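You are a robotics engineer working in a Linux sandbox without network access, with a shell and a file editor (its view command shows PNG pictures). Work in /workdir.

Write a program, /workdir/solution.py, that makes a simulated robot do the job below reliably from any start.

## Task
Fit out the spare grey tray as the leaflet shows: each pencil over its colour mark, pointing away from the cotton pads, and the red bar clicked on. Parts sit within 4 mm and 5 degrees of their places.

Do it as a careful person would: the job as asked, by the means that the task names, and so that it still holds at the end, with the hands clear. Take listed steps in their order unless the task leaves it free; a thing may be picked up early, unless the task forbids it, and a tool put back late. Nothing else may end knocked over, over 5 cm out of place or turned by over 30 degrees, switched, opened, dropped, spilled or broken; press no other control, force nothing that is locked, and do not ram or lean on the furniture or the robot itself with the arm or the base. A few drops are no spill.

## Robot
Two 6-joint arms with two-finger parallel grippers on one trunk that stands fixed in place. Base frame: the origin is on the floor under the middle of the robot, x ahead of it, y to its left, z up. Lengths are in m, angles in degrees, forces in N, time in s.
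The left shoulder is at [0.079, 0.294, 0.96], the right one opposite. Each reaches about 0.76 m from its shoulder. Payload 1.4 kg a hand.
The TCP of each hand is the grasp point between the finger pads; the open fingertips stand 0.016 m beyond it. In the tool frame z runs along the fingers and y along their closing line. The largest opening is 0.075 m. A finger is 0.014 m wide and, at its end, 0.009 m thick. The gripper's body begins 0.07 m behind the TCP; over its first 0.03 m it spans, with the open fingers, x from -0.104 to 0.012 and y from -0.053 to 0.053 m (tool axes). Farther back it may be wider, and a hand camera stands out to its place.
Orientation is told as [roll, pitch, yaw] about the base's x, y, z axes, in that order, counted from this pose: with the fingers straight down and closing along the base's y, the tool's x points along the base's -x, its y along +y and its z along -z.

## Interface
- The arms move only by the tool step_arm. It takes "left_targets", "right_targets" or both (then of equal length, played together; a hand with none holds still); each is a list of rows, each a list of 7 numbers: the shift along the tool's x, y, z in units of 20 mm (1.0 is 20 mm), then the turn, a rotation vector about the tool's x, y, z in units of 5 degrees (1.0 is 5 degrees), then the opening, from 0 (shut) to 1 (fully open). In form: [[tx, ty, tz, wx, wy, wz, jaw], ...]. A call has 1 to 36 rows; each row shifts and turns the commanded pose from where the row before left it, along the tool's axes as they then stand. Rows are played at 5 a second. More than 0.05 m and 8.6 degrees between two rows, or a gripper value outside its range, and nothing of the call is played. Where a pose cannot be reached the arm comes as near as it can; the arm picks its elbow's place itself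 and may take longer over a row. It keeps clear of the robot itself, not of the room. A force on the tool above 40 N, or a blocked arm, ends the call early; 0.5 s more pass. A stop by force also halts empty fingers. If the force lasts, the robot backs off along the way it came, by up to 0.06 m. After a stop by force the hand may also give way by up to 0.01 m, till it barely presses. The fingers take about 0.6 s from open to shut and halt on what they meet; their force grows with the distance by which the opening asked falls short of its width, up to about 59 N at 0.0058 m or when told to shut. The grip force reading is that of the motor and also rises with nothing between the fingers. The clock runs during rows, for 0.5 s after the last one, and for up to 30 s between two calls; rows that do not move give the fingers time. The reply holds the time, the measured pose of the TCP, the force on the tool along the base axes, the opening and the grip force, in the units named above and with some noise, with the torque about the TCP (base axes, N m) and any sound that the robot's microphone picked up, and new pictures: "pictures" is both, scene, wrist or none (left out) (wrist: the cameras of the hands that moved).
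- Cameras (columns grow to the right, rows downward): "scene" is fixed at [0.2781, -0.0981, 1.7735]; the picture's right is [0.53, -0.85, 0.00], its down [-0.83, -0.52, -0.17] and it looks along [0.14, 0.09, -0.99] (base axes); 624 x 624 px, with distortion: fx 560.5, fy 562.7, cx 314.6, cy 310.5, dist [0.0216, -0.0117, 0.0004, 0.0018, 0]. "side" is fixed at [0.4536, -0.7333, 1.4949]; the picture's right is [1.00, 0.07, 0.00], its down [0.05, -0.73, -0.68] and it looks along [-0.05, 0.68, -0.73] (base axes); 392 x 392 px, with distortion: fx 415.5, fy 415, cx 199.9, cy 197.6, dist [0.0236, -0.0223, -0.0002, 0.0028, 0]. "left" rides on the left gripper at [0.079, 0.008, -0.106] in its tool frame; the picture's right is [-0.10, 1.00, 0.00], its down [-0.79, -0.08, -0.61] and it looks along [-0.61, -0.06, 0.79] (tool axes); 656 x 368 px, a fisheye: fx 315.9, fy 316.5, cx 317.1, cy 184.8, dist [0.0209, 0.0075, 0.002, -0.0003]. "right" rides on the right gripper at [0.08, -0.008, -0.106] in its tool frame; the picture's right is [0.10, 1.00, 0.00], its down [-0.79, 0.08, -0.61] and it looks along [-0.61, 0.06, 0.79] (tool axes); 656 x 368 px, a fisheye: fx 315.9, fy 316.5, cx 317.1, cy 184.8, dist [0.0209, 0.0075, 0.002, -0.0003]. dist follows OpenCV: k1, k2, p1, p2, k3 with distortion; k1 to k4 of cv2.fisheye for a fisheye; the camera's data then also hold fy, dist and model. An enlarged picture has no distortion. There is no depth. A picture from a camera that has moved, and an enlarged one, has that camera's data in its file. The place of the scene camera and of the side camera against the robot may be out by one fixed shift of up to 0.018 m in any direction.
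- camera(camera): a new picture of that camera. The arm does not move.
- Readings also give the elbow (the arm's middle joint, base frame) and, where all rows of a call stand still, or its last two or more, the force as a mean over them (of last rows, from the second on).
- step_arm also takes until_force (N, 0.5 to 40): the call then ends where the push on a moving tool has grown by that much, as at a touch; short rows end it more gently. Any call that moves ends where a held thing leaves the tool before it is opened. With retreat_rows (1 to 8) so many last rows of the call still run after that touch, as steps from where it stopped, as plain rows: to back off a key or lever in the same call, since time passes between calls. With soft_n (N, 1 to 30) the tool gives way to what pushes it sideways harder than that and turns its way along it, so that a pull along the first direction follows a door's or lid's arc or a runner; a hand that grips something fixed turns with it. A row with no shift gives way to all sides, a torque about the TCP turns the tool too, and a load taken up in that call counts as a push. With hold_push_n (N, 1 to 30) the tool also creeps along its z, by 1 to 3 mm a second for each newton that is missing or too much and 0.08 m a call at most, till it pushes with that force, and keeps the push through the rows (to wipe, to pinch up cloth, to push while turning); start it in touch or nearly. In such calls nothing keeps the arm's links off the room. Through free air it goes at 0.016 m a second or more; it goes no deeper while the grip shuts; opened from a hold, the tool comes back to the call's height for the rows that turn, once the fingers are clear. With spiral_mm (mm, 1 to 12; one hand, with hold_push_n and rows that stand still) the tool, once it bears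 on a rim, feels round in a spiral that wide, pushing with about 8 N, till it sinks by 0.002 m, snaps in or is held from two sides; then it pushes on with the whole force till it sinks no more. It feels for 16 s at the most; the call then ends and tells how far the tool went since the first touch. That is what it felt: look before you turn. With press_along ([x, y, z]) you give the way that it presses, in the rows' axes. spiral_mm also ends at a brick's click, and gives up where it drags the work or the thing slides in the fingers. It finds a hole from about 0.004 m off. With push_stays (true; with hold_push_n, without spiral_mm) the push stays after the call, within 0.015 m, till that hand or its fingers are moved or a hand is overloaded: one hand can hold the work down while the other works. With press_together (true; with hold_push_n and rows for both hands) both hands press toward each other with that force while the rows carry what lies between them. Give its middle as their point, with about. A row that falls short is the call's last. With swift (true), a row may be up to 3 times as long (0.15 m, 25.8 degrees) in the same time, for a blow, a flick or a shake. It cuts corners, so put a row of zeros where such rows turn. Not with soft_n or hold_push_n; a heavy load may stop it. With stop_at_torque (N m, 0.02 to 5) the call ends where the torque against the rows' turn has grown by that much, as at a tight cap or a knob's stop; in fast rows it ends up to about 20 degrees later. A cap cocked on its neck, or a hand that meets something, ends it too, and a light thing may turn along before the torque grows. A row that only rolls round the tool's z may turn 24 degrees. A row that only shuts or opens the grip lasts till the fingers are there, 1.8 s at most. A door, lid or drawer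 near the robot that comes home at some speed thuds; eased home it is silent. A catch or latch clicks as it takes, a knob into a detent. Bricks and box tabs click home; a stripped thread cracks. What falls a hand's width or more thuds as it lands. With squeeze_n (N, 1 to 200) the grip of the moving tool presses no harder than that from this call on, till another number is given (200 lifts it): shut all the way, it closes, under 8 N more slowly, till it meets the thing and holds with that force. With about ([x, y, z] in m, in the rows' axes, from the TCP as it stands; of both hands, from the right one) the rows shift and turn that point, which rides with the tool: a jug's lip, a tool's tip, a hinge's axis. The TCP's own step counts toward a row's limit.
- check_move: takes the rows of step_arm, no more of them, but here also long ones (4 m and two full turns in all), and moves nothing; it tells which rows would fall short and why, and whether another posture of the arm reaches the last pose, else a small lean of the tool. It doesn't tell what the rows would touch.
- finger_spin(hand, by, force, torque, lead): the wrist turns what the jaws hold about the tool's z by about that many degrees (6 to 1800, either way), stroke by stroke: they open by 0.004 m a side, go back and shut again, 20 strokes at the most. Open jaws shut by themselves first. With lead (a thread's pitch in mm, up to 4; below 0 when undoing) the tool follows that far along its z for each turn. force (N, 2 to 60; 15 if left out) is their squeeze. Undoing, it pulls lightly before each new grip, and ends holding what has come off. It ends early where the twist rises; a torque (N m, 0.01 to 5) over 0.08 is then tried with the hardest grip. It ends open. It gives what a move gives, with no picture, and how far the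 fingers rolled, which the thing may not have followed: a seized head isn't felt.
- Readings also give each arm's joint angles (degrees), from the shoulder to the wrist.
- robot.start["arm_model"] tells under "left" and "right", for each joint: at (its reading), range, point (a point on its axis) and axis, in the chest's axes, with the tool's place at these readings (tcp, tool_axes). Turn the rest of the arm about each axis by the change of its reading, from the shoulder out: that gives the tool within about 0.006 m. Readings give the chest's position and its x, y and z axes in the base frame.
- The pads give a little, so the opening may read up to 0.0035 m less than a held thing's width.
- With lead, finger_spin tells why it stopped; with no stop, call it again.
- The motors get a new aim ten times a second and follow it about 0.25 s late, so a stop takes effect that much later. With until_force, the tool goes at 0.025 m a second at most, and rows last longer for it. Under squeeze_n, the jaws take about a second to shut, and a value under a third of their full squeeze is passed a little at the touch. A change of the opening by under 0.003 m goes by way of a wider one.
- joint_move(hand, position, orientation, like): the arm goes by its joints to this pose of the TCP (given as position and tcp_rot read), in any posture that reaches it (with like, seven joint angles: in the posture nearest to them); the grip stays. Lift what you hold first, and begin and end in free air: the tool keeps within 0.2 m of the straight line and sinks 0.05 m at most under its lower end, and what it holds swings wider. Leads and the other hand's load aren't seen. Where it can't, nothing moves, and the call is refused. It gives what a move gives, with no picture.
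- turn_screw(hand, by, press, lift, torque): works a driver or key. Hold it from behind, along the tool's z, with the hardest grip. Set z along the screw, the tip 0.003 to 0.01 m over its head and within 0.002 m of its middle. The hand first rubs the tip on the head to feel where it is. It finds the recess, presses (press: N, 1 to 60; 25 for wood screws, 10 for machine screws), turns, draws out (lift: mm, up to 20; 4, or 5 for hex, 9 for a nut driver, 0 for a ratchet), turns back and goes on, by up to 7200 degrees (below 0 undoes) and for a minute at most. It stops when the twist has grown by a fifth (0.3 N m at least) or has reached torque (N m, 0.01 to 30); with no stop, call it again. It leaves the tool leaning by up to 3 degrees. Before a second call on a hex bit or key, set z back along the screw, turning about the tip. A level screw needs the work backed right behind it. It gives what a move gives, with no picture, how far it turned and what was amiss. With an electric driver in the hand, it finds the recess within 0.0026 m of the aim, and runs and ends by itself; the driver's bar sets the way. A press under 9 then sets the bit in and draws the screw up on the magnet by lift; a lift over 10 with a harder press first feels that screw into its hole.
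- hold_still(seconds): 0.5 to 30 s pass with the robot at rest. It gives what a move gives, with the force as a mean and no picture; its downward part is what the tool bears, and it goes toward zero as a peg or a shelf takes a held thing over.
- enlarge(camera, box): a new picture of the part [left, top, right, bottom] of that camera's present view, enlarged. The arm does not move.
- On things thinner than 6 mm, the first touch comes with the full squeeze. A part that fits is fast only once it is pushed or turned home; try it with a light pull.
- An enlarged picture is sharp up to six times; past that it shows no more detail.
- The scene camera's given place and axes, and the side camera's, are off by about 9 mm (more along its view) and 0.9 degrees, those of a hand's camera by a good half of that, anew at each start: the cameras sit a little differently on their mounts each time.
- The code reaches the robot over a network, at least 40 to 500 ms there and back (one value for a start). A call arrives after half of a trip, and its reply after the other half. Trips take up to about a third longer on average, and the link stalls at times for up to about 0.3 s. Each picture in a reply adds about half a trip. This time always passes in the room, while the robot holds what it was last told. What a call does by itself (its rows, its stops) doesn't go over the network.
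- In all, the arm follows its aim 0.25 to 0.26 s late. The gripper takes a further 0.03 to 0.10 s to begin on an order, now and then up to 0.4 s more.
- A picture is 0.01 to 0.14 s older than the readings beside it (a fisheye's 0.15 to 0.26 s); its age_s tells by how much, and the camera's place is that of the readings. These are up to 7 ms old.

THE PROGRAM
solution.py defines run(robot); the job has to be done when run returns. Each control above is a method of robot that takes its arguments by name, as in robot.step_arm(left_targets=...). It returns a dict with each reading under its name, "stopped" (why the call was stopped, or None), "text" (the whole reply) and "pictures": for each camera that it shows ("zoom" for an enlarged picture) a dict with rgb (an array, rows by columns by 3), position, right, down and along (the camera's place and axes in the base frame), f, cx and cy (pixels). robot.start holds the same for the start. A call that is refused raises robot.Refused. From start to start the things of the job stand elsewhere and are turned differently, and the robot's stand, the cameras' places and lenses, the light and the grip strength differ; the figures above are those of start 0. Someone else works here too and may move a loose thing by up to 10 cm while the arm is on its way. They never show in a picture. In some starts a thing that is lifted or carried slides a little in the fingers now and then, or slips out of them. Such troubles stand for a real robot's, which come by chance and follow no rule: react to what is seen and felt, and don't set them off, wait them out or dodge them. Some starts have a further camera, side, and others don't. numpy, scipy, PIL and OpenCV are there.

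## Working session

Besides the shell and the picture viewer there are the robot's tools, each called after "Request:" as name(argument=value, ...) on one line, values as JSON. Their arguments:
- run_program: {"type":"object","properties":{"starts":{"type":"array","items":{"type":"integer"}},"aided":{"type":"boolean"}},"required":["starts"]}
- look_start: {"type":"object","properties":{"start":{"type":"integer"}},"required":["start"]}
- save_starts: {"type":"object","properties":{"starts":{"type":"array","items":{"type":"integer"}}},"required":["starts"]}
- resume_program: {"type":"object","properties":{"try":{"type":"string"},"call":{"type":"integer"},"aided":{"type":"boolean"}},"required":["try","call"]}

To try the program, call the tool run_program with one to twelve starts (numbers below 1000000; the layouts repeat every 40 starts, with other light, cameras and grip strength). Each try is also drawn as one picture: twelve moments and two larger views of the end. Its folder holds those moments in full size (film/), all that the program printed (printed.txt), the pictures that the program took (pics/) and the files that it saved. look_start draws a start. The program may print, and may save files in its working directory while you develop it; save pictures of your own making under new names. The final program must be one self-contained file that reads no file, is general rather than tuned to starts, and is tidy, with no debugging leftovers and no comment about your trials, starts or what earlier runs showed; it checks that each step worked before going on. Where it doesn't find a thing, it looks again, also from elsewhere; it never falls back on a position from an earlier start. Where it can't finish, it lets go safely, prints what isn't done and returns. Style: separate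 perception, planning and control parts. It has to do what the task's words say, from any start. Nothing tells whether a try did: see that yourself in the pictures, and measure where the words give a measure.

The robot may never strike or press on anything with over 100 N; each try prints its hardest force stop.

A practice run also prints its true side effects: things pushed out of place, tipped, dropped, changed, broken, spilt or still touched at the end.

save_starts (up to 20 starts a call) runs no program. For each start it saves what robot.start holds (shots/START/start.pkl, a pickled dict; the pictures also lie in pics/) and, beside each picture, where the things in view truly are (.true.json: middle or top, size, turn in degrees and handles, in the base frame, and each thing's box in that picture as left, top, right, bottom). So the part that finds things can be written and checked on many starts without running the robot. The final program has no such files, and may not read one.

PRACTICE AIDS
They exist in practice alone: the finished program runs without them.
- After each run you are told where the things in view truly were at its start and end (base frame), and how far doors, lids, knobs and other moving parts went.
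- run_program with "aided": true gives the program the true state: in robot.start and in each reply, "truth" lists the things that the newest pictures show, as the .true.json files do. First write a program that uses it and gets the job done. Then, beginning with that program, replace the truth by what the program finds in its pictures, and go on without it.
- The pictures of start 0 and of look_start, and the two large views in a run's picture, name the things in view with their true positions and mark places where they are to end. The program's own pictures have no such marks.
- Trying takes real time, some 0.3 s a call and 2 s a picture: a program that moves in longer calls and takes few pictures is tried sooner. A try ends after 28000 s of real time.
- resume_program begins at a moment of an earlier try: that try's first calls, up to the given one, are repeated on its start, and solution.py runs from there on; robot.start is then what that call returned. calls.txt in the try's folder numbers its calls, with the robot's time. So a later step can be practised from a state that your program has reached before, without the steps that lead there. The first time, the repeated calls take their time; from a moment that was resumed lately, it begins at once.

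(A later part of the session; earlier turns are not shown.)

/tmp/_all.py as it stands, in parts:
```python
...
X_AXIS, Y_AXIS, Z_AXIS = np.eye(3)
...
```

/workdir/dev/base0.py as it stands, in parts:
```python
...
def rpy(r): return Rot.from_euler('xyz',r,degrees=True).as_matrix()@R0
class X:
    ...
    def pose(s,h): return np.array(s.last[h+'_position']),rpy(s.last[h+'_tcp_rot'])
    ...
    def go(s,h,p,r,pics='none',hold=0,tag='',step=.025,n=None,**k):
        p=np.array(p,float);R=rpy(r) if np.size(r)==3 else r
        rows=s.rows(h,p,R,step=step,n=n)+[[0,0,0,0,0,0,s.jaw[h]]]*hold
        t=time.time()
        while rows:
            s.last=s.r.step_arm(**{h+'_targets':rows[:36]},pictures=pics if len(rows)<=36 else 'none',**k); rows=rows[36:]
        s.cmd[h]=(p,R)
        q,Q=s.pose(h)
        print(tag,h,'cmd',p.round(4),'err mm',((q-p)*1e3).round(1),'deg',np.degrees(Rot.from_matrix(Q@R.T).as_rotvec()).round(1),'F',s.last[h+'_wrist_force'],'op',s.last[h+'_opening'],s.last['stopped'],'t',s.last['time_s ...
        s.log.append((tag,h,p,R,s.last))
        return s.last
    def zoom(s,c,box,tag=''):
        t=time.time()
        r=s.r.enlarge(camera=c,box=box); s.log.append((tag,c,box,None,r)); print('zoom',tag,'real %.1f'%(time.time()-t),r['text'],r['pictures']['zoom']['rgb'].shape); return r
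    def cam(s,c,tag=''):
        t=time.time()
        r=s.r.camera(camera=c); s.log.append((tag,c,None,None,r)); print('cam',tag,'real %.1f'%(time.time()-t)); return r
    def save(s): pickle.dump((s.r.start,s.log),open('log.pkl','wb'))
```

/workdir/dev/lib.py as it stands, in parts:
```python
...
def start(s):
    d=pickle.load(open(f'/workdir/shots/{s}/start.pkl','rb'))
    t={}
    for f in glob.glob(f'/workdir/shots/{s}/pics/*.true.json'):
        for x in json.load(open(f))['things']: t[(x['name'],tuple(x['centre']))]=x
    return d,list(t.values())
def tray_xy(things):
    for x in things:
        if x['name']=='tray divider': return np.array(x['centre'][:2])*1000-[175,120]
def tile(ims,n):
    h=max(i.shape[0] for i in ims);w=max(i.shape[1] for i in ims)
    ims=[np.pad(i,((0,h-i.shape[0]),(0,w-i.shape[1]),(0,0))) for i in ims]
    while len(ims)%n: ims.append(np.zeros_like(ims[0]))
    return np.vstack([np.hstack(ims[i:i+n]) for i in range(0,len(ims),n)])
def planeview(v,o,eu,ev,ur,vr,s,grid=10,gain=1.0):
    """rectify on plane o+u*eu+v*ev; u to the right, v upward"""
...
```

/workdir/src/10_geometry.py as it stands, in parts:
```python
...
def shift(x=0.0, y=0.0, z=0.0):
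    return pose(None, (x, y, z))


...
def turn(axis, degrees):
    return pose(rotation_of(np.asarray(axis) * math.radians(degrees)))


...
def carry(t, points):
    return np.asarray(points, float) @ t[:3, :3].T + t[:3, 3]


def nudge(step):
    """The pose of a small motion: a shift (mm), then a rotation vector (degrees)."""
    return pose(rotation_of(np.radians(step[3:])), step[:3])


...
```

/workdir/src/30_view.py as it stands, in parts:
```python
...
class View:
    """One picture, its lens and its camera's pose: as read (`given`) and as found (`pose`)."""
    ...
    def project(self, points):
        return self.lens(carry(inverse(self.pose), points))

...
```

View /workdir/v/a.png

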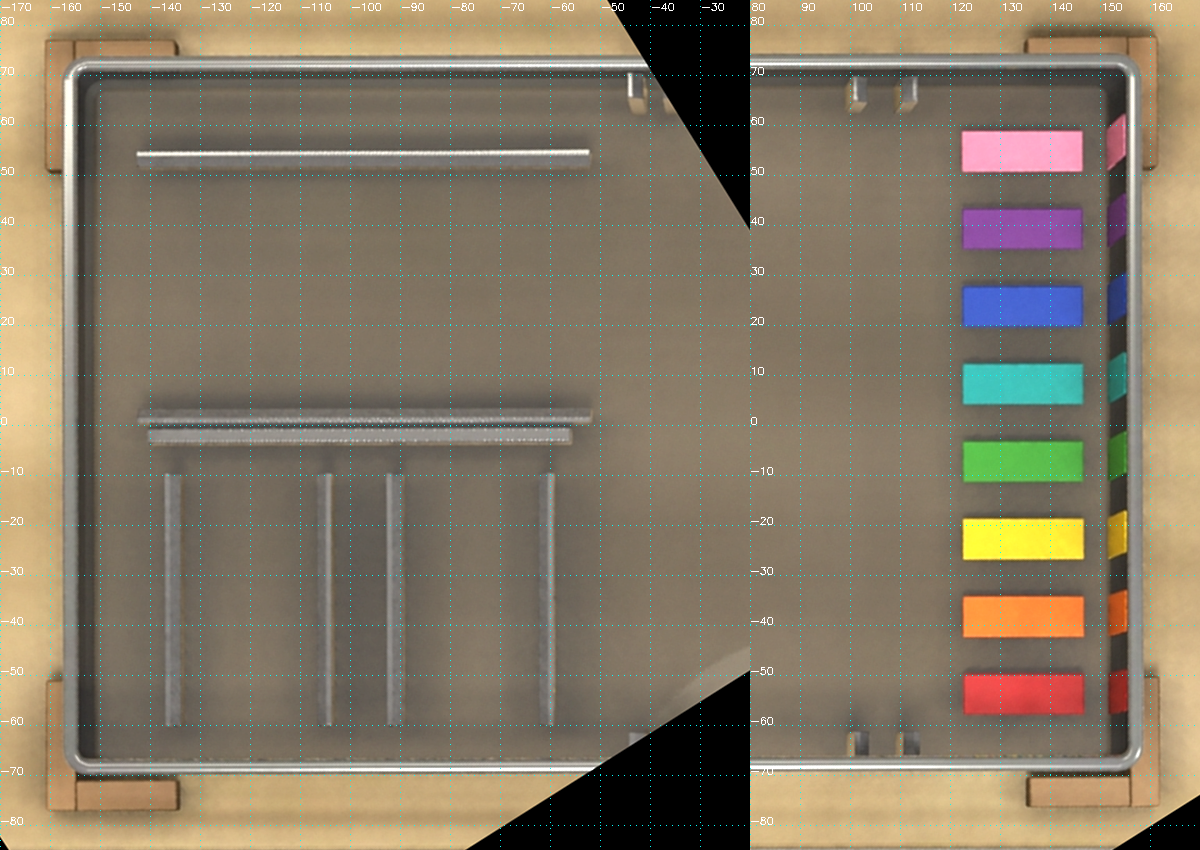

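```bash
cd /workdir; sed -i "s/^        print(tag,h/        s.pr(tag,h/; s/; print('zoom'/; s.pr('zoom'/; s/; print('cam'/; s.pr('cam'/" dev/base0.py; cat >> dev/base0.py <<'E'
    def pr(s,*a): print(*a,file=open('out.txt','a'))
    def goto(s,h,p,r,**k):
        s.cmd[h]=s.pose(h) if any('out of reach' in k for k in s.last) else s.cmd[h]
        return s.go(h,p,r,**k)
def proj(pic,P):
    d=np.array(P)-pic['position']; z=d@pic['along']
    return pic['f']*(d@pic['right'])/z+pic['cx'],pic['f']*(d@pic['down'])/z+pic['cy']
E
cat dev/base0.py > solution.py; cat >> solution.py <<'E'
def run(robot):
    x=X(robot)
    try:
        T=robot.start['truth']
        O=np.array([t['centre'] for t in T if t['name']=='tray divider'][0])-[.175,.12,.013]
        x.go('left',[.22,.55,1.0],[0,0,0]); x.go('right',[.22,-.55,1.0],[0,0,0])
        x.cam('scene','full')
        sc=robot.start['pictures']['scene']
        def z(P,h,tag):
            u,v=proj(sc,P); x.zoom('scene',[int(max(0,u-h)),int(max(0,v-h)),int(min(624,u+h)),int(min(624,v+h))],tag)
        for t in T:
            if 'rest' in t['name'] or 'bar' in t['name'] or 'bundle' in t['name']: z(t['centre'],52,t['name'])
        for y in (.1,0,-.1): z(O+[0,y,0],52,'tray')
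        z(O+[.175,.055,0],52,'holders'); z(O+[.0,.275,0],60,'rack'); z(O+[.16,.275,0],60,'rack')
        z(O+[.085,.035,0],220,'board')
        h='right'
        x.goto(h,O+[0,-.1,.17],[0,0,0],pics='wrist',hold=2,tag='w')
        for p,r in [([0,-.1,.08],[0,0,0]),([0,-.03,.06],[0,0,0]),([0,-.06,.07],[0,0,60]),([0,.0,.07],[0,0,90]),([0.05,.05,.07],[0,0,90]),([0.0,-.1,.09],[0,0,-60]),([0.06,-.1,.09],[0,0,0])]:
            x.goto(h,O+p,r,pics='wrist',hold=2,tag='w')
            x.zoom(h,[144,0,512,368],'wz')
        x.goto(h,[.22,-.55,1.0],[0,0,0])
        h='left'
        x.goto(h,O+[0,.1,.17],[0,0,0],pics='wrist',hold=2,tag='w')
        for p,r in [([0,.1,.08],[0,0,0]),([0,.04,.06],[0,0,0]),([0,-.06,.07],[0,0,-90]),([0,-.04,.07],[0,0,-150]),([0.1,.1,.08],[0,0,-60]),([0.05,.275,.07],[0,0,-90]),([0.05,.275,.07],[0,0,0]),([0.05,.275,.07],[0,0,80])]:
            x.goto(h,O+p,r,pics='wrist',hold=2,tag='w')
            x.zoom(h,[144,0,512,368],'wz')
        x.jaw[h]=.5
        x.goto(h,O+[0.05,.275,.07],[0,0,80],pics='wrist',hold=4,tag='j')
        x.jaw[h]=0
        x.goto(h,O+[0.05,.275,.07],[0,0,80],pics='wrist',hold=4,tag='j')
    finally: x.save()
E
```

```text
(no output)
```

Request:
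run_program(starts=[5,14], aided=true)

```text
start 5: the program ran to its end; ended at 78 s after 49 calls; force stops 0; side effects: none; picture: runs/005_start5/film.png
truly, at the start (base frame, m): tray divider middle [0.531, 0.025, 0.761], turned -90.0 degrees; pencil rest middle [0.663, 0.092, 0.743], turned 43.0 degrees; pencil rest middle [0.537, -0.136, 0.757], turned 95.0 degrees; carmine studio pencil middle [0.422, 0.18, 0.767], turned -90.0 degrees; tangerine studio pencil middle [0.536, 0.18, 0.767], turned 90.0 degrees; lemon studio pencil middle [0.308, 0.18, 0.767], turned -90.0 degrees; leaf studio pencil middle [0.498, 0.18, 0.767], turned -90.0 degrees; turquoise studio pencil middle [0.384, 0.18, 0.767], turned 90.0 degrees; cobalt studio pencil middle [0.574, 0.18, 0.767], turned -90.0 degrees; plum studio pencil middle [0.346, 0.18, 0.767], turned -90.0 degrees; blush studio pencil middle [0.46, 0.18, 0.767], turned -90.0 degrees; banded cotton pad bundle middle [0.301, -0.355, 0.76], turned 51.0 degrees; pink block eraser middle [0.465, -0.316, 0.755], turned -158.0 degrees; green block eraser middle [0.451, -0.408, 0.753], turned -98.0 degrees; clip bar middle [0.591, -0.21, 0.757], turned -59.0 degrees; spare grey tray middle [0.356, -0.095, 0.763], turned -90.0 degrees
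truly, at the end (base frame, m): tray divider middle [0.531, 0.025, 0.761], turned -90.0 degrees; pencil rest middle [0.663, 0.092, 0.743], turned 43.0 degrees; pencil rest middle [0.537, -0.136, 0.757], turned 95.0 degrees; carmine studio pencil middle [0.422, 0.18, 0.767], turned -90.0 degrees; tangerine studio pencil middle [0.536, 0.18, 0.767], turned 90.0 degrees; lemon studio pencil middle [0.308, 0.18, 0.767], turned -90.0 degrees; leaf studio pencil middle [0.498, 0.18, 0.767], turned -90.0 degrees; turquoise studio pencil middle [0.384, 0.18, 0.767], turned 90.0 degrees; cobalt studio pencil middle [0.574, 0.18, 0.767], turned -90.0 degrees; plum studio pencil middle [0.346, 0.18, 0.767], turned -90.0 degrees; blush studio pencil middle [0.46, 0.18, 0.767], turned -90.0 degrees; banded cotton pad bundle middle [0.301, -0.355, 0.76], turned 51.0 degrees; pink block eraser middle [0.465, -0.316, 0.755], turned -158.0 degrees; green block eraser middle [0.451, -0.408, 0.753], turned -98.0 degrees; clip bar middle [0.591, -0.21, 0.757], turned -59.0 degrees; pencil project board middle [0.441, -0.06, 0.754], turned -90.0 degrees

start 14: the program ran to its end; ended at 72 s after 49 calls; force stops 0; side effects: none; picture: runs/005_start14/film.png
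truly, at the start (base frame, m): tray divider middle [0.431, 0.075, 0.761], turned -90.0 degrees; pencil rest middle [0.45, 0.033, 0.757], turned 80.0 degrees; pencil rest middle [0.406, -0.152, 0.757], turned -17.0 degrees; carmine studio pencil middle [0.322, 0.23, 0.767], turned -90.0 degrees; tangerine studio pencil middle [0.436, 0.23, 0.767], turned 90.0 degrees; lemon studio pencil middle [0.208, 0.23, 0.767], turned -90.0 degrees; leaf studio pencil middle [0.398, 0.23, 0.767], turned -90.0 degrees; turquoise studio pencil middle [0.284, 0.23, 0.767], turned 90.0 degrees; cobalt studio pencil middle [0.474, 0.23, 0.767], turned -90.0 degrees; plum studio pencil middle [0.246, 0.23, 0.767], turned -90.0 degrees; blush studio pencil middle [0.36, 0.23, 0.767], turned -90.0 degrees; banded cotton pad bundle middle [0.299, -0.389, 0.757], turned -37.0 degrees; pink block eraser middle [0.288, -0.242, 0.755], turned -14.0 degrees; green block eraser middle [0.305, -0.306, 0.755], turned -84.0 degrees; clip bar middle [0.541, -0.153, 0.747], turned -1.0 degrees; pencil project board middle [0.341, -0.01, 0.754], turned -90.0 degrees
truly, at the end (base frame, m): tray divider middle [0.431, 0.075, 0.761], turned -90.0 degrees; pencil rest middle [0.45, 0.033, 0.757], turned 80.0 degrees; pencil rest middle [0.406, -0.152, 0.757], turned -17.0 degrees; carmine studio pencil middle [0.322, 0.23, 0.767], turned -90.0 degrees; tangerine studio pencil middle [0.436, 0.23, 0.767], turned 90.0 degrees; lemon studio pencil middle [0.208, 0.23, 0.767], turned -90.0 degrees; leaf studio pencil middle [0.398, 0.23, 0.767], turned -90.0 degrees; turquoise studio pencil middle [0.284, 0.23, 0.767], turned 90.0 degrees; cobalt studio pencil middle [0.474, 0.23, 0.767], turned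 -90.0 degrees; plum studio pencil middle [0.246, 0.23, 0.767], turned -90.0 degrees; blush studio pencil middle [0.36, 0.23, 0.767], turned -90.0 degrees; banded cotton pad bundle middle [0.299, -0.389, 0.757], turned -37.0 degrees; pink block eraser middle [0.288, -0.242, 0.755], turned -14.0 degrees; green block eraser middle [0.305, -0.306, 0.755], turned -84.0 degrees; clip bar middle [0.541, -0.153, 0.747], turned -1.0 degrees; pencil project board middle [0.341, -0.01, 0.754], turned -90.0 degrees
```

```bash
cd /workdir; ls -l --time-style=full-iso runs/*/log.pkl runs/*/solution.py | tail -6; for d in $(ls -d runs/* | tail -2); do grep -v zoom $d/out.txt | cut -c1-110; done
```

```text
-rw-r--r-- 1 agent agent 22960735 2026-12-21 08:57:58.409473012 +0000 runs/004_start0/log.pkl
-rw-r--r-- 1 agent agent     4058 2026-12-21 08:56:51.279542604 +0000 runs/004_start0/solution.py
-rw-r--r-- 1 agent agent 50415074 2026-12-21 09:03:13.877483885 +0000 runs/005_start14/log.pkl
-rw-r--r-- 1 agent agent     4272 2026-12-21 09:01:23.899599978 +0000 runs/005_start14/solution.py
-rw-r--r-- 1 agent agent 50415233 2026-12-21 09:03:18.309484038 +0000 runs/005_start5/log.pkl
-rw-r--r-- 1 agent agent     4272 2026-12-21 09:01:25.102271345 +0000 runs/005_start5/solution.py
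 left cmd [0.22 0.55 1.  ] err mm [-3.7 -5.6  0.2] deg [0.3 0.4 0.1] F [-1.7, -1.9, -0.8] op 0.0752 None t 3.5
 right cmd [ 0.22 -0.55  1.  ] err mm [ 0.1  1.3 -0.2] deg [-0.7  0.4 -0.2] F [-2.1, 2.6, -1.2] op 0.0749 None
cam full real 1.9
w right cmd [ 0.256 -0.145  0.918] err mm [-5.8 -1.6 -1.2] deg [ 0.3  0.6 -0. ] F [-1.3, -1.0, -0.4] op 0.0749
w right cmd [ 0.256 -0.145  0.828] err mm [0.7 3.4 4.3] deg [ 0.8 -0.2 -0.1] F [0.4, 0.2, 0.4] op 0.0749 None 
w right cmd [ 0.256 -0.075  0.808] err mm [-3.7 -3.8 -0.2] deg [0.3 0.6 0.1] F [-0.5, -0.6, -0.5] op 0.0749 No
w right cmd [ 0.256 -0.105  0.818] err mm [-0.5 -1.9 -2.5] deg [-0.2  0.7 -0.6] F [1.8, 0.5, -0.9] op 0.0749 N
w right cmd [ 0.256 -0.045  0.818] err mm [-0.9 -2.   2.1] deg [ 0.6  0.1 -0.8] F [-1.8, -1.8, -0.4] op 0.0749
w right cmd [0.306 0.005 0.818] err mm [-2.  -2.   2.1] deg [ 0.8 -0.  -0.1] F [-1.5, -2.3, 0.8] op 0.0749 Non
w right cmd [ 0.256 -0.145  0.838] err mm [-0.3  1.6 -0.3] deg [-0.3  0.3  0.6] F [2.4, 1.6, -0.6] op 0.0749 N
w right cmd [ 0.316 -0.145  0.838] err mm [-0.2 -1.1  0.2] deg [-0.1 -0.3 -0.4] F [-0.3, -0.9, -0.1] op 0.0749
 right cmd [ 0.22 -0.55  1.  ] err mm [-0.8 -1.2 -0.1] deg [-0.9  0.5 -0.1] F [-1.5, 1.7, -2.5] op 0.0749 None
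w left cmd [0.256 0.055 0.918] err mm [-3.4  0.2 -1.2] deg [-0.3  0.4 -0.2] F [-1.2, 2.0, -0.1] op 0.0752 None
w left cmd [0.256 0.055 0.828] err mm [-0.4 -4.7  6.1] deg [-0.8 -0.1 -0.2] F [-0.1, 0.7, 0.4] op 0.0752 None 
w left cmd [ 0.256 -0.005  0.808] err mm [-0.9 -1.3  3.3] deg [-0.7  0.  -0.2] F [-0.8, 1.5, 1.0] op 0.0752 No
w left cmd [ 0.256 -0.105  0.818] err mm [ 2.5 -1.2  3.7] deg [-0.5 -0.1  0.6] F [-1.0, 2.5, 0.5] op 0.0752 No
w left cmd [ 0.256 -0.085  0.818] err mm [-0.1 -8.4 -6.9] deg [ 1.1  0.  32.4] F [0.7, -2.5, -0.6] op 0.0752 N
w left cmd [0.356 0.055 0.828] err mm [ 2.7 -3.1 -1. ] deg [-0.3 -0.2 -1.1] F [2.5, -1.3, -0.7] op 0.0752 None
w left cmd [0.306 0.23  0.818] err mm [ 1.8 -1.2 -0.4] deg [-0.6  0.  -0.7] F [0.4, -0.2, -0.5] op 0.0752 None
w left cmd [0.306 0.23  0.818] err mm [ 4.1 -3.7  1.4] deg [-0.9 -0.7 -1.2] F [-0.5, 0.0, 0.7] op 0.0752 None 
w left cmd [0.306 0.23  0.818] err mm [ 2.8 -2.6  0.5] deg [-0.8 -0.  -1.3] F [0.2, -0.4, 0.6] op 0.0752 None 
j left cmd [0.306 0.23  0.818] err mm [ 3.2 -2.7  0.4] deg [-0.9 -0.2 -1.2] F [2.1, -1.0, -0.8] op 0.0378 None
j left cmd [0.306 0.23  0.818] err mm [ 2.4 -2.6  0.4] deg [-0.9 -0.  -1.1] F [0.9, -1.1, -0.5] op 0.0 None t 
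 left cmd [0.22 0.55 1.  ] err mm [-2.3 -2.8 -0.2] deg [-0.1  0.2  0. ] F [0.3, -1.4, -0.6] op 0.0751 None t 1
 right cmd [ 0.22 -0.55  1.  ] err mm [-1.   1.2  0.3] deg [-0.5  0.2 -0.1] F [-1.2, 2.9, -0.6] op 0.0748 None
cam full real 2.2
w right cmd [ 0.356 -0.195  0.918] err mm [-3.  -1.4  1.3] deg [0.2 0.3 0.1] F [-1.7, -1.3, -0.1] op 0.0748 No
w right cmd [ 0.356 -0.195  0.828] err mm [1.6 0.9 4.6] deg [ 0.5 -0.6  0. ] F [0.4, 0.0, 1.2] op 0.0748 None 
w right cmd [ 0.356 -0.125  0.808] err mm [-3.2 -0.2  3. ] deg [ 0.4  0.2 -0. ] F [-2.0, -1.6, 1.7] op 0.0748 
w right cmd [ 0.356 -0.155  0.818] err mm [-0.8  0.2 -3.1] deg [-0.2  0.6 -0.6] F [1.7, 0.3, 0.1] op 0.0748 No
w right cmd [ 0.356 -0.095  0.818] err mm [ 0.6 -1.8  2. ] deg [ 0.5 -0.3 -0.5] F [-0.9, -1.3, 0.2] op 0.0748 
w right cmd [ 0.406 -0.045  0.818] err mm [ 1.6 -0.7  5. ] deg [ 0.6 -0.4 -0. ] F [-1.1, -1.4, -0.8] op 0.0748
w right cmd [ 0.356 -0.195  0.838] err mm [-0.7  1.2 -2.6] deg [-0.1  0.5  0.8] F [1.1, 1.0, -0.1] op 0.0748 N
w right cmd [ 0.416 -0.195  0.838] err mm [ 0.2 -0.7  2.6] deg [ 0.1 -0.5 -0.5] F [-1.9, -0.5, -0.4] op 0.0748
 right cmd [ 0.22 -0.55  1.  ] err mm [-0.9  1.6  0.3] deg [-0.4  0.3  0. ] F [0.6, 0.7, -1.7] op 0.0748 None 
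w left cmd [0.356 0.005 0.918] err mm [-0.7  0.3  0.9] deg [-0.8 -0.1 -0.4] F [-2.0, 1.4, -1.9] op 0.0751 None
w left cmd [0.356 0.005 0.828] err mm [ 1.5 -1.5  5.2] deg [-0.9 -0.2 -0.2] F [-0.9, 0.4, 1.6] op 0.0751 None 
w left cmd [ 0.356 -0.055  0.808] err mm [ 1.4 -0.3  3.4] deg [-0.9 -0.1 -0.2] F [-1.4, 2.3, -0.4] op 0.0751 N
w left cmd [ 0.356 -0.155  0.818] err mm [ 8.1 56.   2.3] deg [-4.4 -0.5 59.3] F [-2.0, 3.0, 0.0] op 0.0751 No
w left cmd [ 0.356 -0.135  0.818] err mm [12.2 31.5 -8.6] deg [ -5.8   2.3 116.1] F [-1.8, 1.4, -0.1] op 0.075
w left cmd [0.456 0.005 0.828] err mm [-63.6 -77.9 -25.6] deg [-3.  -1.6 18.1] F [-0.6, 0.3, -0.5] op 0.0751 N
w left cmd [0.406 0.18  0.818] err mm [-12.3  14.3  25.5] deg [ 3.6  3.7 -0.3] F [1.2, -0.2, -1.0] op 0.0751 N
w left cmd [0.406 0.18  0.818] err mm [-9.6 15.6 29.2] deg [ 3.2  3.  -1.2] F [1.7, -1.1, 0.0] op 0.0751 None 
w left cmd [0.406 0.18  0.818] err mm [-10.9  14.9  25.7] deg [ 3.3  3.7 -1.2] F [0.7, -0.3, 0.4] op 0.0751 No
j left cmd [0.406 0.18  0.818] err mm [-10.9  15.1  25.7] deg [ 3.2  3.7 -1.1] F [0.9, -0.1, 0.4] op 0.038 Non
j left cmd [0.406 0.18  0.818] err mm [-11.1  15.4  25.5] deg [ 3.2  3.7 -1. ] F [1.8, -0.1, -0.4] op 0.0004 N
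```

```bash
cd /workdir; cat > dev/t2.py <<'E'
exec(open('/workdir/dev/lib.py').read())
def rough(st,s):
    v=View(st['pictures']['scene'])
    T=json.load(open(f'shots/{s}/pics/000_scene.true.json'))['things']
    O=np.r_[tray_xy(T),748.]
    obs=[]
    for x in T:
        if x['tilt']==0 and ('eraser' in x['name'] or 'lemon' in x['name'] or 'plum' in x['name'] or 'divider' in x['name'] or 'bundle' in x['name']or 'turq' in x['name']):
            c=carry(pose(None,np.array(x['centre'])*1000-O)@turn(Z_AXIS,x['yaw']),np.array(list(itertools.product(*[(-s*500,s*500) for s in x['size']]))))
            obs.append((c,np.array(x['box'])))
    g=shift(*-O)@v.given
    def res(s):
        v.pose=g@nudge(s); r=[]
        for c,b in obs:
            p=v.project(c); r+=list((p.min(0)+p.max(0))/2-(b[:2]+b[2:])/2)
        return np.r_[r,s/np.array([9,9,9,.9,.9,.9])*.5]
    s=least_squares(res,np.zeros(6),loss='soft_l1',f_scale=.5); res(s.x); print(s.x,s.fun)
    return v.pose,O
if __name__=='__main__':
  ims=[]
  for s in (5,14):
    st,log=pickle.load(open(f'runs/005_start{s}/log.pkl','rb'))
    P,O=rough(st,s)
    T=[t for t in st['truth'] if 'rest' in t['name'] or 'bar' in t['name'] or 'bundle' in t['name']]
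    Z=[r for tag,h,p,R,r in log if tag in('pencil rest','clip bar','banded cotton pad bundle')]
    for t,r in zip(T,Z):
        if s==5 and 'bundle' not in t['name'] and t['centre'][0]!=.537 or s==14 and 'bar' in t['name'] or s==5 and 'bundle' in t['name']:
            v=View(r['pictures']['zoom']); v.pose=P
            c=np.array(t['centre'])*1000-O; c[2]=t['foot_top_z'][1]*1000-748
            a=t['yaw']+(0 if 'bundle' in t['name'] else 90)
            Rz=turn(Z_AXIS,a)[:3,:3]
            print(t, P[:3,3]-c, (P[:3,3]-c)@Rz)
            ims.append(planeview(v,c,Rz[:,0],Rz[:,1],(-80,80),(-16,16) if 'bundle' not in t['name'] else (-26,26),8,gain=1.6 if 'bundle' not in t['name'] else 1))
  save('a',np.vstack(ims))
E
python3 dev/t2.py
```

```text
[ -3.68   0.14 -19.72   0.65   0.06   0.05] [ 0.08 -0.2   0.3   0.58 -1.09 -0.71  0.17  0.12 -0.24  0.05  0.16  0.04 -0.2   0.01 -1.1   0.36  0.04  0.03]
{'name': 'pencil rest', 'centre': [0.663, 0.092, 0.743], 'size': [0.006, 0.133, 0.018], 'yaw': 43.0, 'tilt': 90, 'foot_top_z': [0.74, 0.746]} [-395.67 -200.22 1080.46] [ 123.41  425.93 1080.46]
{'name': 'banded cotton pad bundle', 'centre': [0.301, -0.355, 0.76], 'size': [0.096, 0.044, 0.025], 'yaw': 51.0, 'tilt': 0, 'foot_top_z': [0.748, 0.773]} [ -33.67  246.78 1053.46] [ 170.59  181.47 1053.46]
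{'name': 'clip bar', 'centre': [0.591, -0.21, 0.757], 'size': [0.014, 0.147, 0.023], 'yaw': -59.0, 'tilt': 2, 'foot_top_z': [0.743, 0.771]} [-323.67  101.78 1055.46] [-225.02  253.94 1055.46]
[-2.88  1.98  1.92  0.65 -0.76 -0.88] [-0.11 -0.12  0.43  0.43 -0.95 -2.1   0.34  0.16 -0.19  0.24  0.09 -0.1  -0.16  0.11  0.11  0.36 -0.42 -0.49]
{'name': 'clip bar', 'centre': [0.541, -0.153, 0.747], 'size': [0.014, 0.147, 0.023], 'yaw': -1.0, 'tilt': 90, 'foot_top_z': [0.74, 0.754]} [-493.14   69.63  997.68] [ 61.02 494.28 997.68]
```

View /workdir/v/a.png

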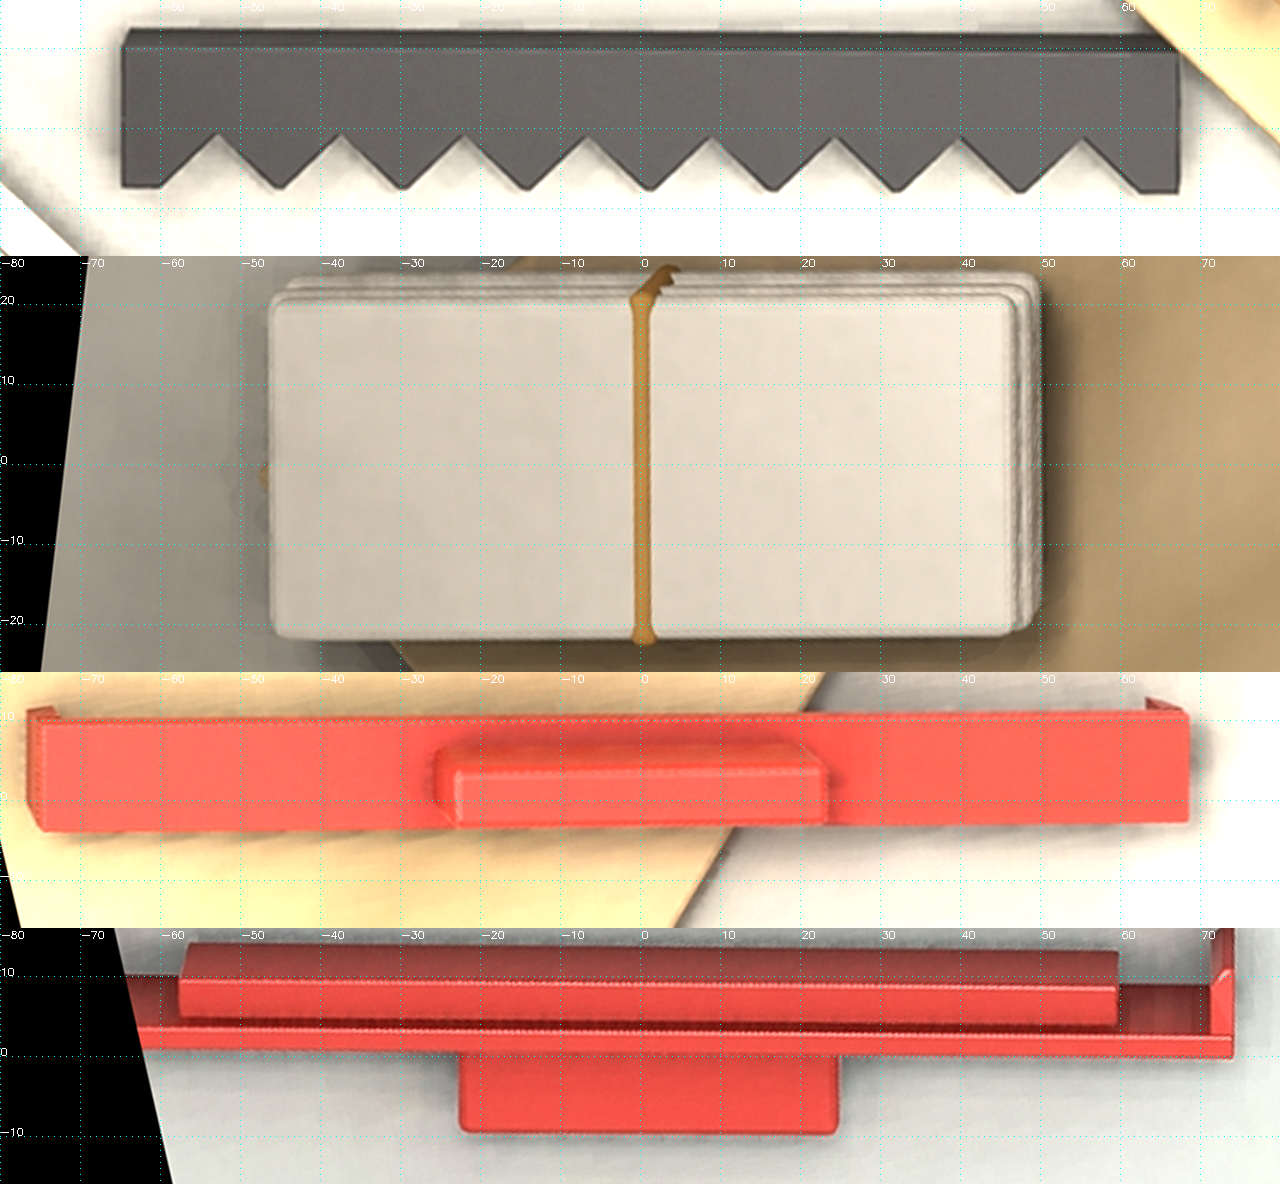

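```bash
cd /workdir; python3 - <<'E'
exec(open('/workdir/dev/lib.py').read())
st,log=pickle.load(open('runs/005_start14/log.pkl','rb'))
W=[r['pictures']['zoom'] for tag,h,p,R,r in log if tag=='wz']
print([(w['f'],w['cx'],w['cy']) for w in W[:1]])
save('a',tile([W[i]['rgb'] for i in (2,4,8,11,12,13)],3))
E
```

```text
[(435.6, 303.3, 329.7)]
```

View /workdir/v/a.png

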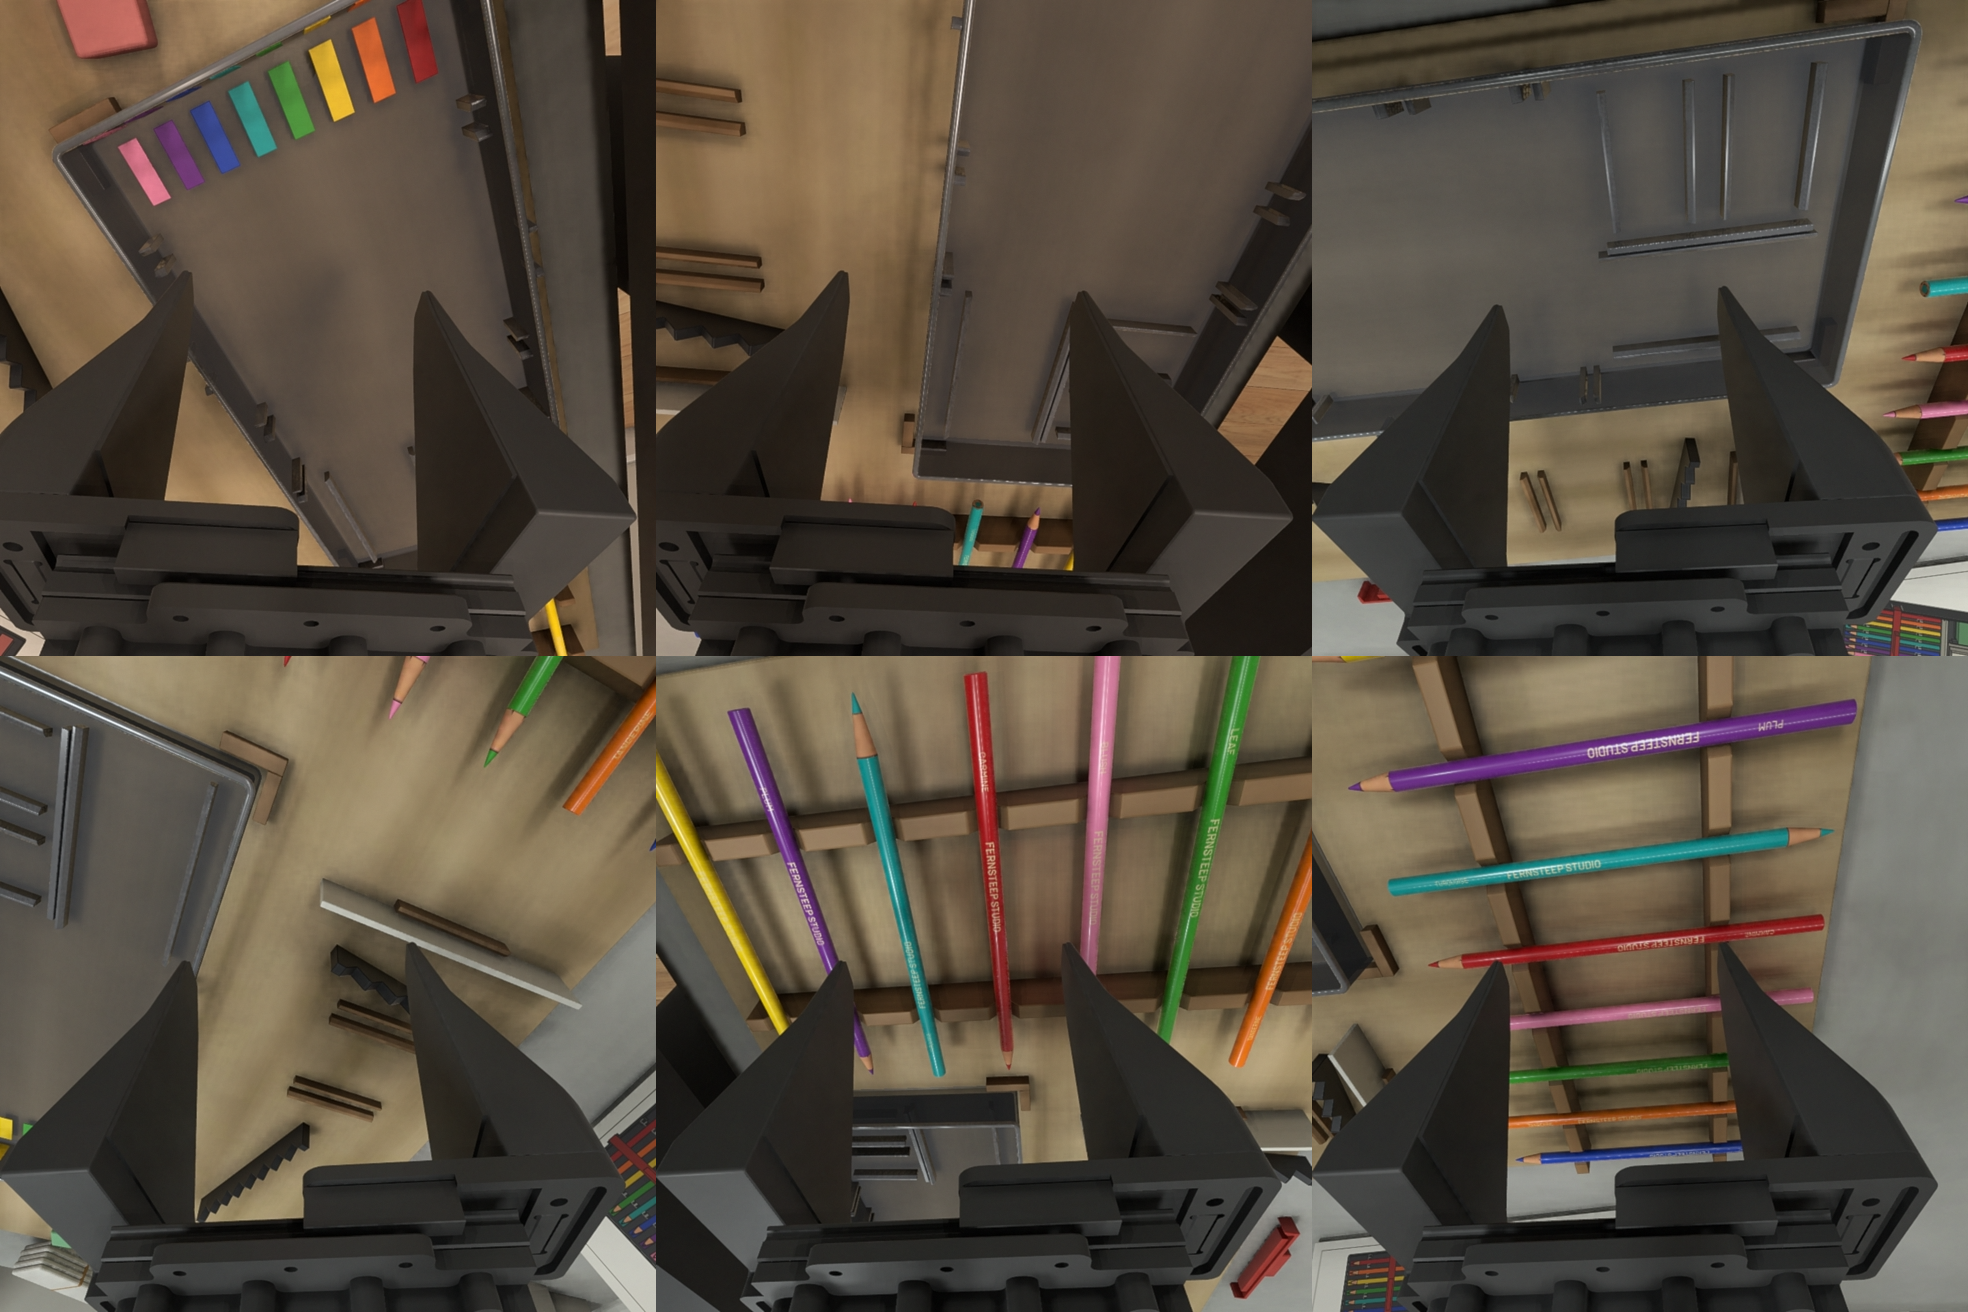

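```bash
cd /workdir; cat > dev/t3.py <<'E'
__name__='x'
exec(open('/workdir/dev/t2.py').read())
st,log=pickle.load(open('runs/004_start0/log.pkl','rb'))
z=[View(r['pictures']['zoom']) for tag,h,p,R,r in log if tag=='sc']
P=pickle.load(open('/tmp/p0.pkl','rb')); print(P[:3,3])
for a in z: a.pose=P
i1=planeview(z[1],(0,0,20),-Y_AXIS,X_AXIS,(-55,70),(56,80),10,grid=5,gain=1.4)
i2=planeview(z[2],(0,0,20),-Y_AXIS,X_AXIS,(-55,70),(-80,-56),10,grid=5,gain=1.4)
i3=planeview(z[4],(0,0,19),-Y_AXIS,X_AXIS,(-385,-170),(-95,265),2.5,grid=10,gain=1.1)
i4=planeview(z[5],(0,0,5),-Y_AXIS,X_AXIS,(-135,30),(100,265),4.3,grid=10,gain=1.1)
save('a',tile([np.vstack([i1,i2])],1)); save('b',np.hstack([i3,np.pad(i4,((0,900-i4.shape[0]),(0,0),(0,0)))]))
E
python3 dev/t3.py
```

```text
[ -82.06    0.99 1034.93]
```

View /workdir/v/a.png

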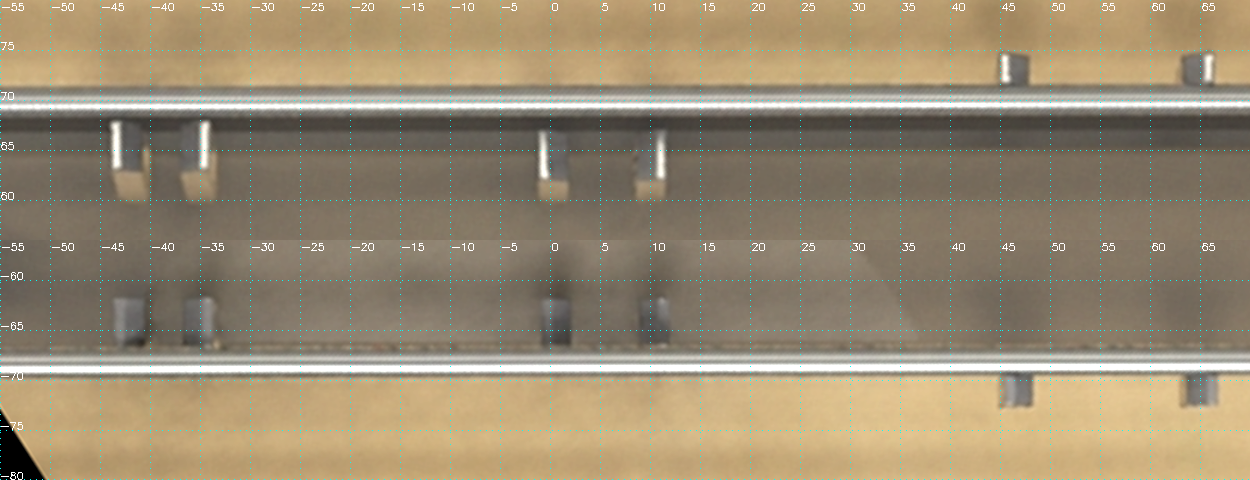

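View /workdir/v/b.png

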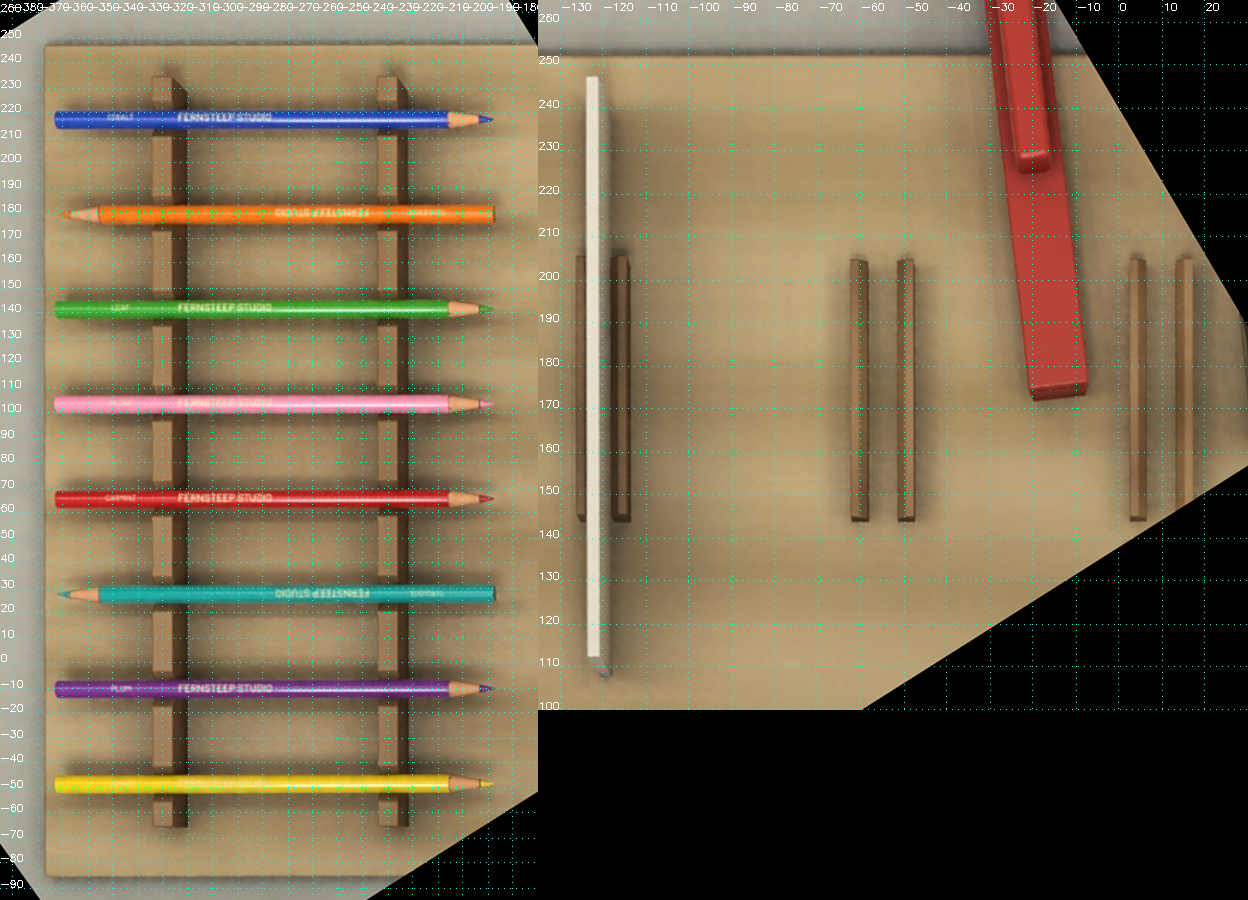

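```bash
cd /workdir; cat dev/base0.py > solution.py; cat >> solution.py <<'E'
def run(robot):
    x=X(robot)
    try:
        h='left'
        x.go(h,[.38,.42,.83],[0,0,30])
        for j in (1,.5,0.1):
            x.jaw[h]=j
            x.go(h,[.38,.42,.83],[0,0,30],'wrist',5,'f'); x.zoom(h,[100,0,540,368],'fz'); x.zoom(h,[220,100,420,300],'fy')
        x.jaw[h]=1
        x.go(h,[.33,.22,.86],[0,0,-90])
        x.go('right',[.3,-.3,.86],[0,0,60]); x.go('right',[.33,-.02,.83],[-35,0,90][::1] and Rot.from_euler('x',45,degrees=True).as_matrix()@rpy([0,0,90]),'wrist',2,'o'); x.zoom('right',[220,100,420,300],'oz')
        x.go(h,[.33,.15,.86],[0,0,0]); x.zoom('right',[220,100,420,300],'oz')
        x.go(h,[.3,.42,.98],[0,0,0])
        h='right'
        x.go(h,[.356,-.12,.86],[0,0,0])
        rng=np.random.default_rng(0)
        def dither(p,amps,d,w,per):
            rows=[]
            R=rpy([0,0,0])
            for i,a in enumerate(list(amps)+[0]):
                s=a*(-1)**i
                q=np.array(p)+np.array(d)*s/1000; Q=Rot.from_rotvec(np.radians(w)*s).as_matrix()@R
                rows+=x.rows(h,q,Q,n=1)+[[0,0,0,0,0,0,1]]*(per-1); x.cmd[h]=(q,Q)
            x.last=robot.step_arm(right_targets=rows,pictures='none')
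            q,Q=x.pose(h)
            return np.r_[(q-p)*1e3,np.degrees(Rot.from_matrix(Q@R.T).as_rotvec())]
        for name,amps,d,w,per in [('none',[],[0,0,0],[0,0,0],2),
              ('A1',np.linspace(1,.2,9),[4,4,-4],[.8,.8,.8],1),
              ('A2',np.linspace(1,.2,6),[4,4,-4],[.8,.8,.8],2),
              ('B2',np.linspace(1,.2,6),[4,-4,4],[.8,.8,.8],2),
              ('C1',np.linspace(1,.1,16),[6,6,-6],[1,1,1],1),
              ('D1',np.ones(10),[2,2,-2],[.4,.4,.4],1)]:
            E=[]
            for k in range(5):
                p=np.array([.356,-.12,.83])+rng.uniform(-.02,.02,3)
                x.go(h,p,[0,0,0])
                E.append(dither(p,amps,d,w,per))
            x.pr('DITHER',name,'mean',np.mean(E,0).round(2),'sd',np.std(E,0).round(2))
    finally: x.save()
E
```

```text
(no output)
```

Request:
run_program(starts=[0])

```text
start 0: the program ran to its end; ended at 145 s after 78 calls; force stops 0; side effects: none; picture: runs/006_start0/film.png
truly, at the start (base frame, m): tray divider middle [0.531, 0.025, 0.761], turned -90.0 degrees; pencil rest middle [0.559, -0.342, 0.757], turned -174.0 degrees; pencil rest middle [0.585, -0.123, 0.757], turned -85.0 degrees; carmine studio pencil middle [0.422, 0.18, 0.767], turned -90.0 degrees; tangerine studio pencil middle [0.536, 0.18, 0.767], turned 90.0 degrees; lemon studio pencil middle [0.308, 0.18, 0.767], turned -90.0 degrees; leaf studio pencil middle [0.498, 0.18, 0.767], turned -90.0 degrees; turquoise studio pencil middle [0.384, 0.18, 0.767], turned 90.0 degrees; cobalt studio pencil middle [0.574, 0.18, 0.767], turned -90.0 degrees; plum studio pencil middle [0.346, 0.18, 0.767], turned -90.0 degrees; blush studio pencil middle [0.46, 0.18, 0.767], turned -90.0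 degrees; banded cotton pad bundle middle [0.299, -0.408, 0.76], turned 48.0 degrees; pink block eraser middle [0.576, -0.173, 0.755], turned -52.0 degrees; green block eraser middle [0.452, -0.388, 0.755], turned -61.0 degrees; clip bar middle [0.603, -0.073, 0.757], turned 96.0 degrees; pencil project board middle [0.441, -0.06, 0.754], turned -90.0 degrees
truly, at the end (base frame, m): tray divider middle [0.531, 0.025, 0.761], turned -90.0 degrees; pencil rest middle [0.559, -0.342, 0.757], turned -174.0 degrees; pencil rest middle [0.585, -0.123, 0.757], turned -85.0 degrees; carmine studio pencil middle [0.422, 0.18, 0.767], turned -90.0 degrees; tangerine studio pencil middle [0.536, 0.18, 0.767], turned 90.0 degrees; lemon studio pencil middle [0.308, 0.18, 0.767], turned -90.0 degrees; leaf studio pencil middle [0.498, 0.18, 0.767], turned -90.0 degrees; turquoise studio pencil middle [0.384, 0.18, 0.767], turned 90.0 degrees; cobalt studio pencil middle [0.574, 0.18, 0.767], turned -90.0 degrees; plum studio pencil middle [0.346, 0.18, 0.767], turned -90.0 degrees; blush studio pencil middle [0.46, 0.18, 0.767], turned -90.0 degrees; banded cotton pad bundle middle [0.299, -0.408, 0.76], turned 48.0 degrees; pink block eraser middle [0.576, -0.173, 0.755], turned -52.0 degrees; green block eraser middle [0.452, -0.388, 0.755], turned -61.0 degrees; clip bar middle [0.603, -0.073, 0.757], turned 96.0 degrees; spare grey tray middle [0.356, -0.095, 0.763], turned -90.0 degrees
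```

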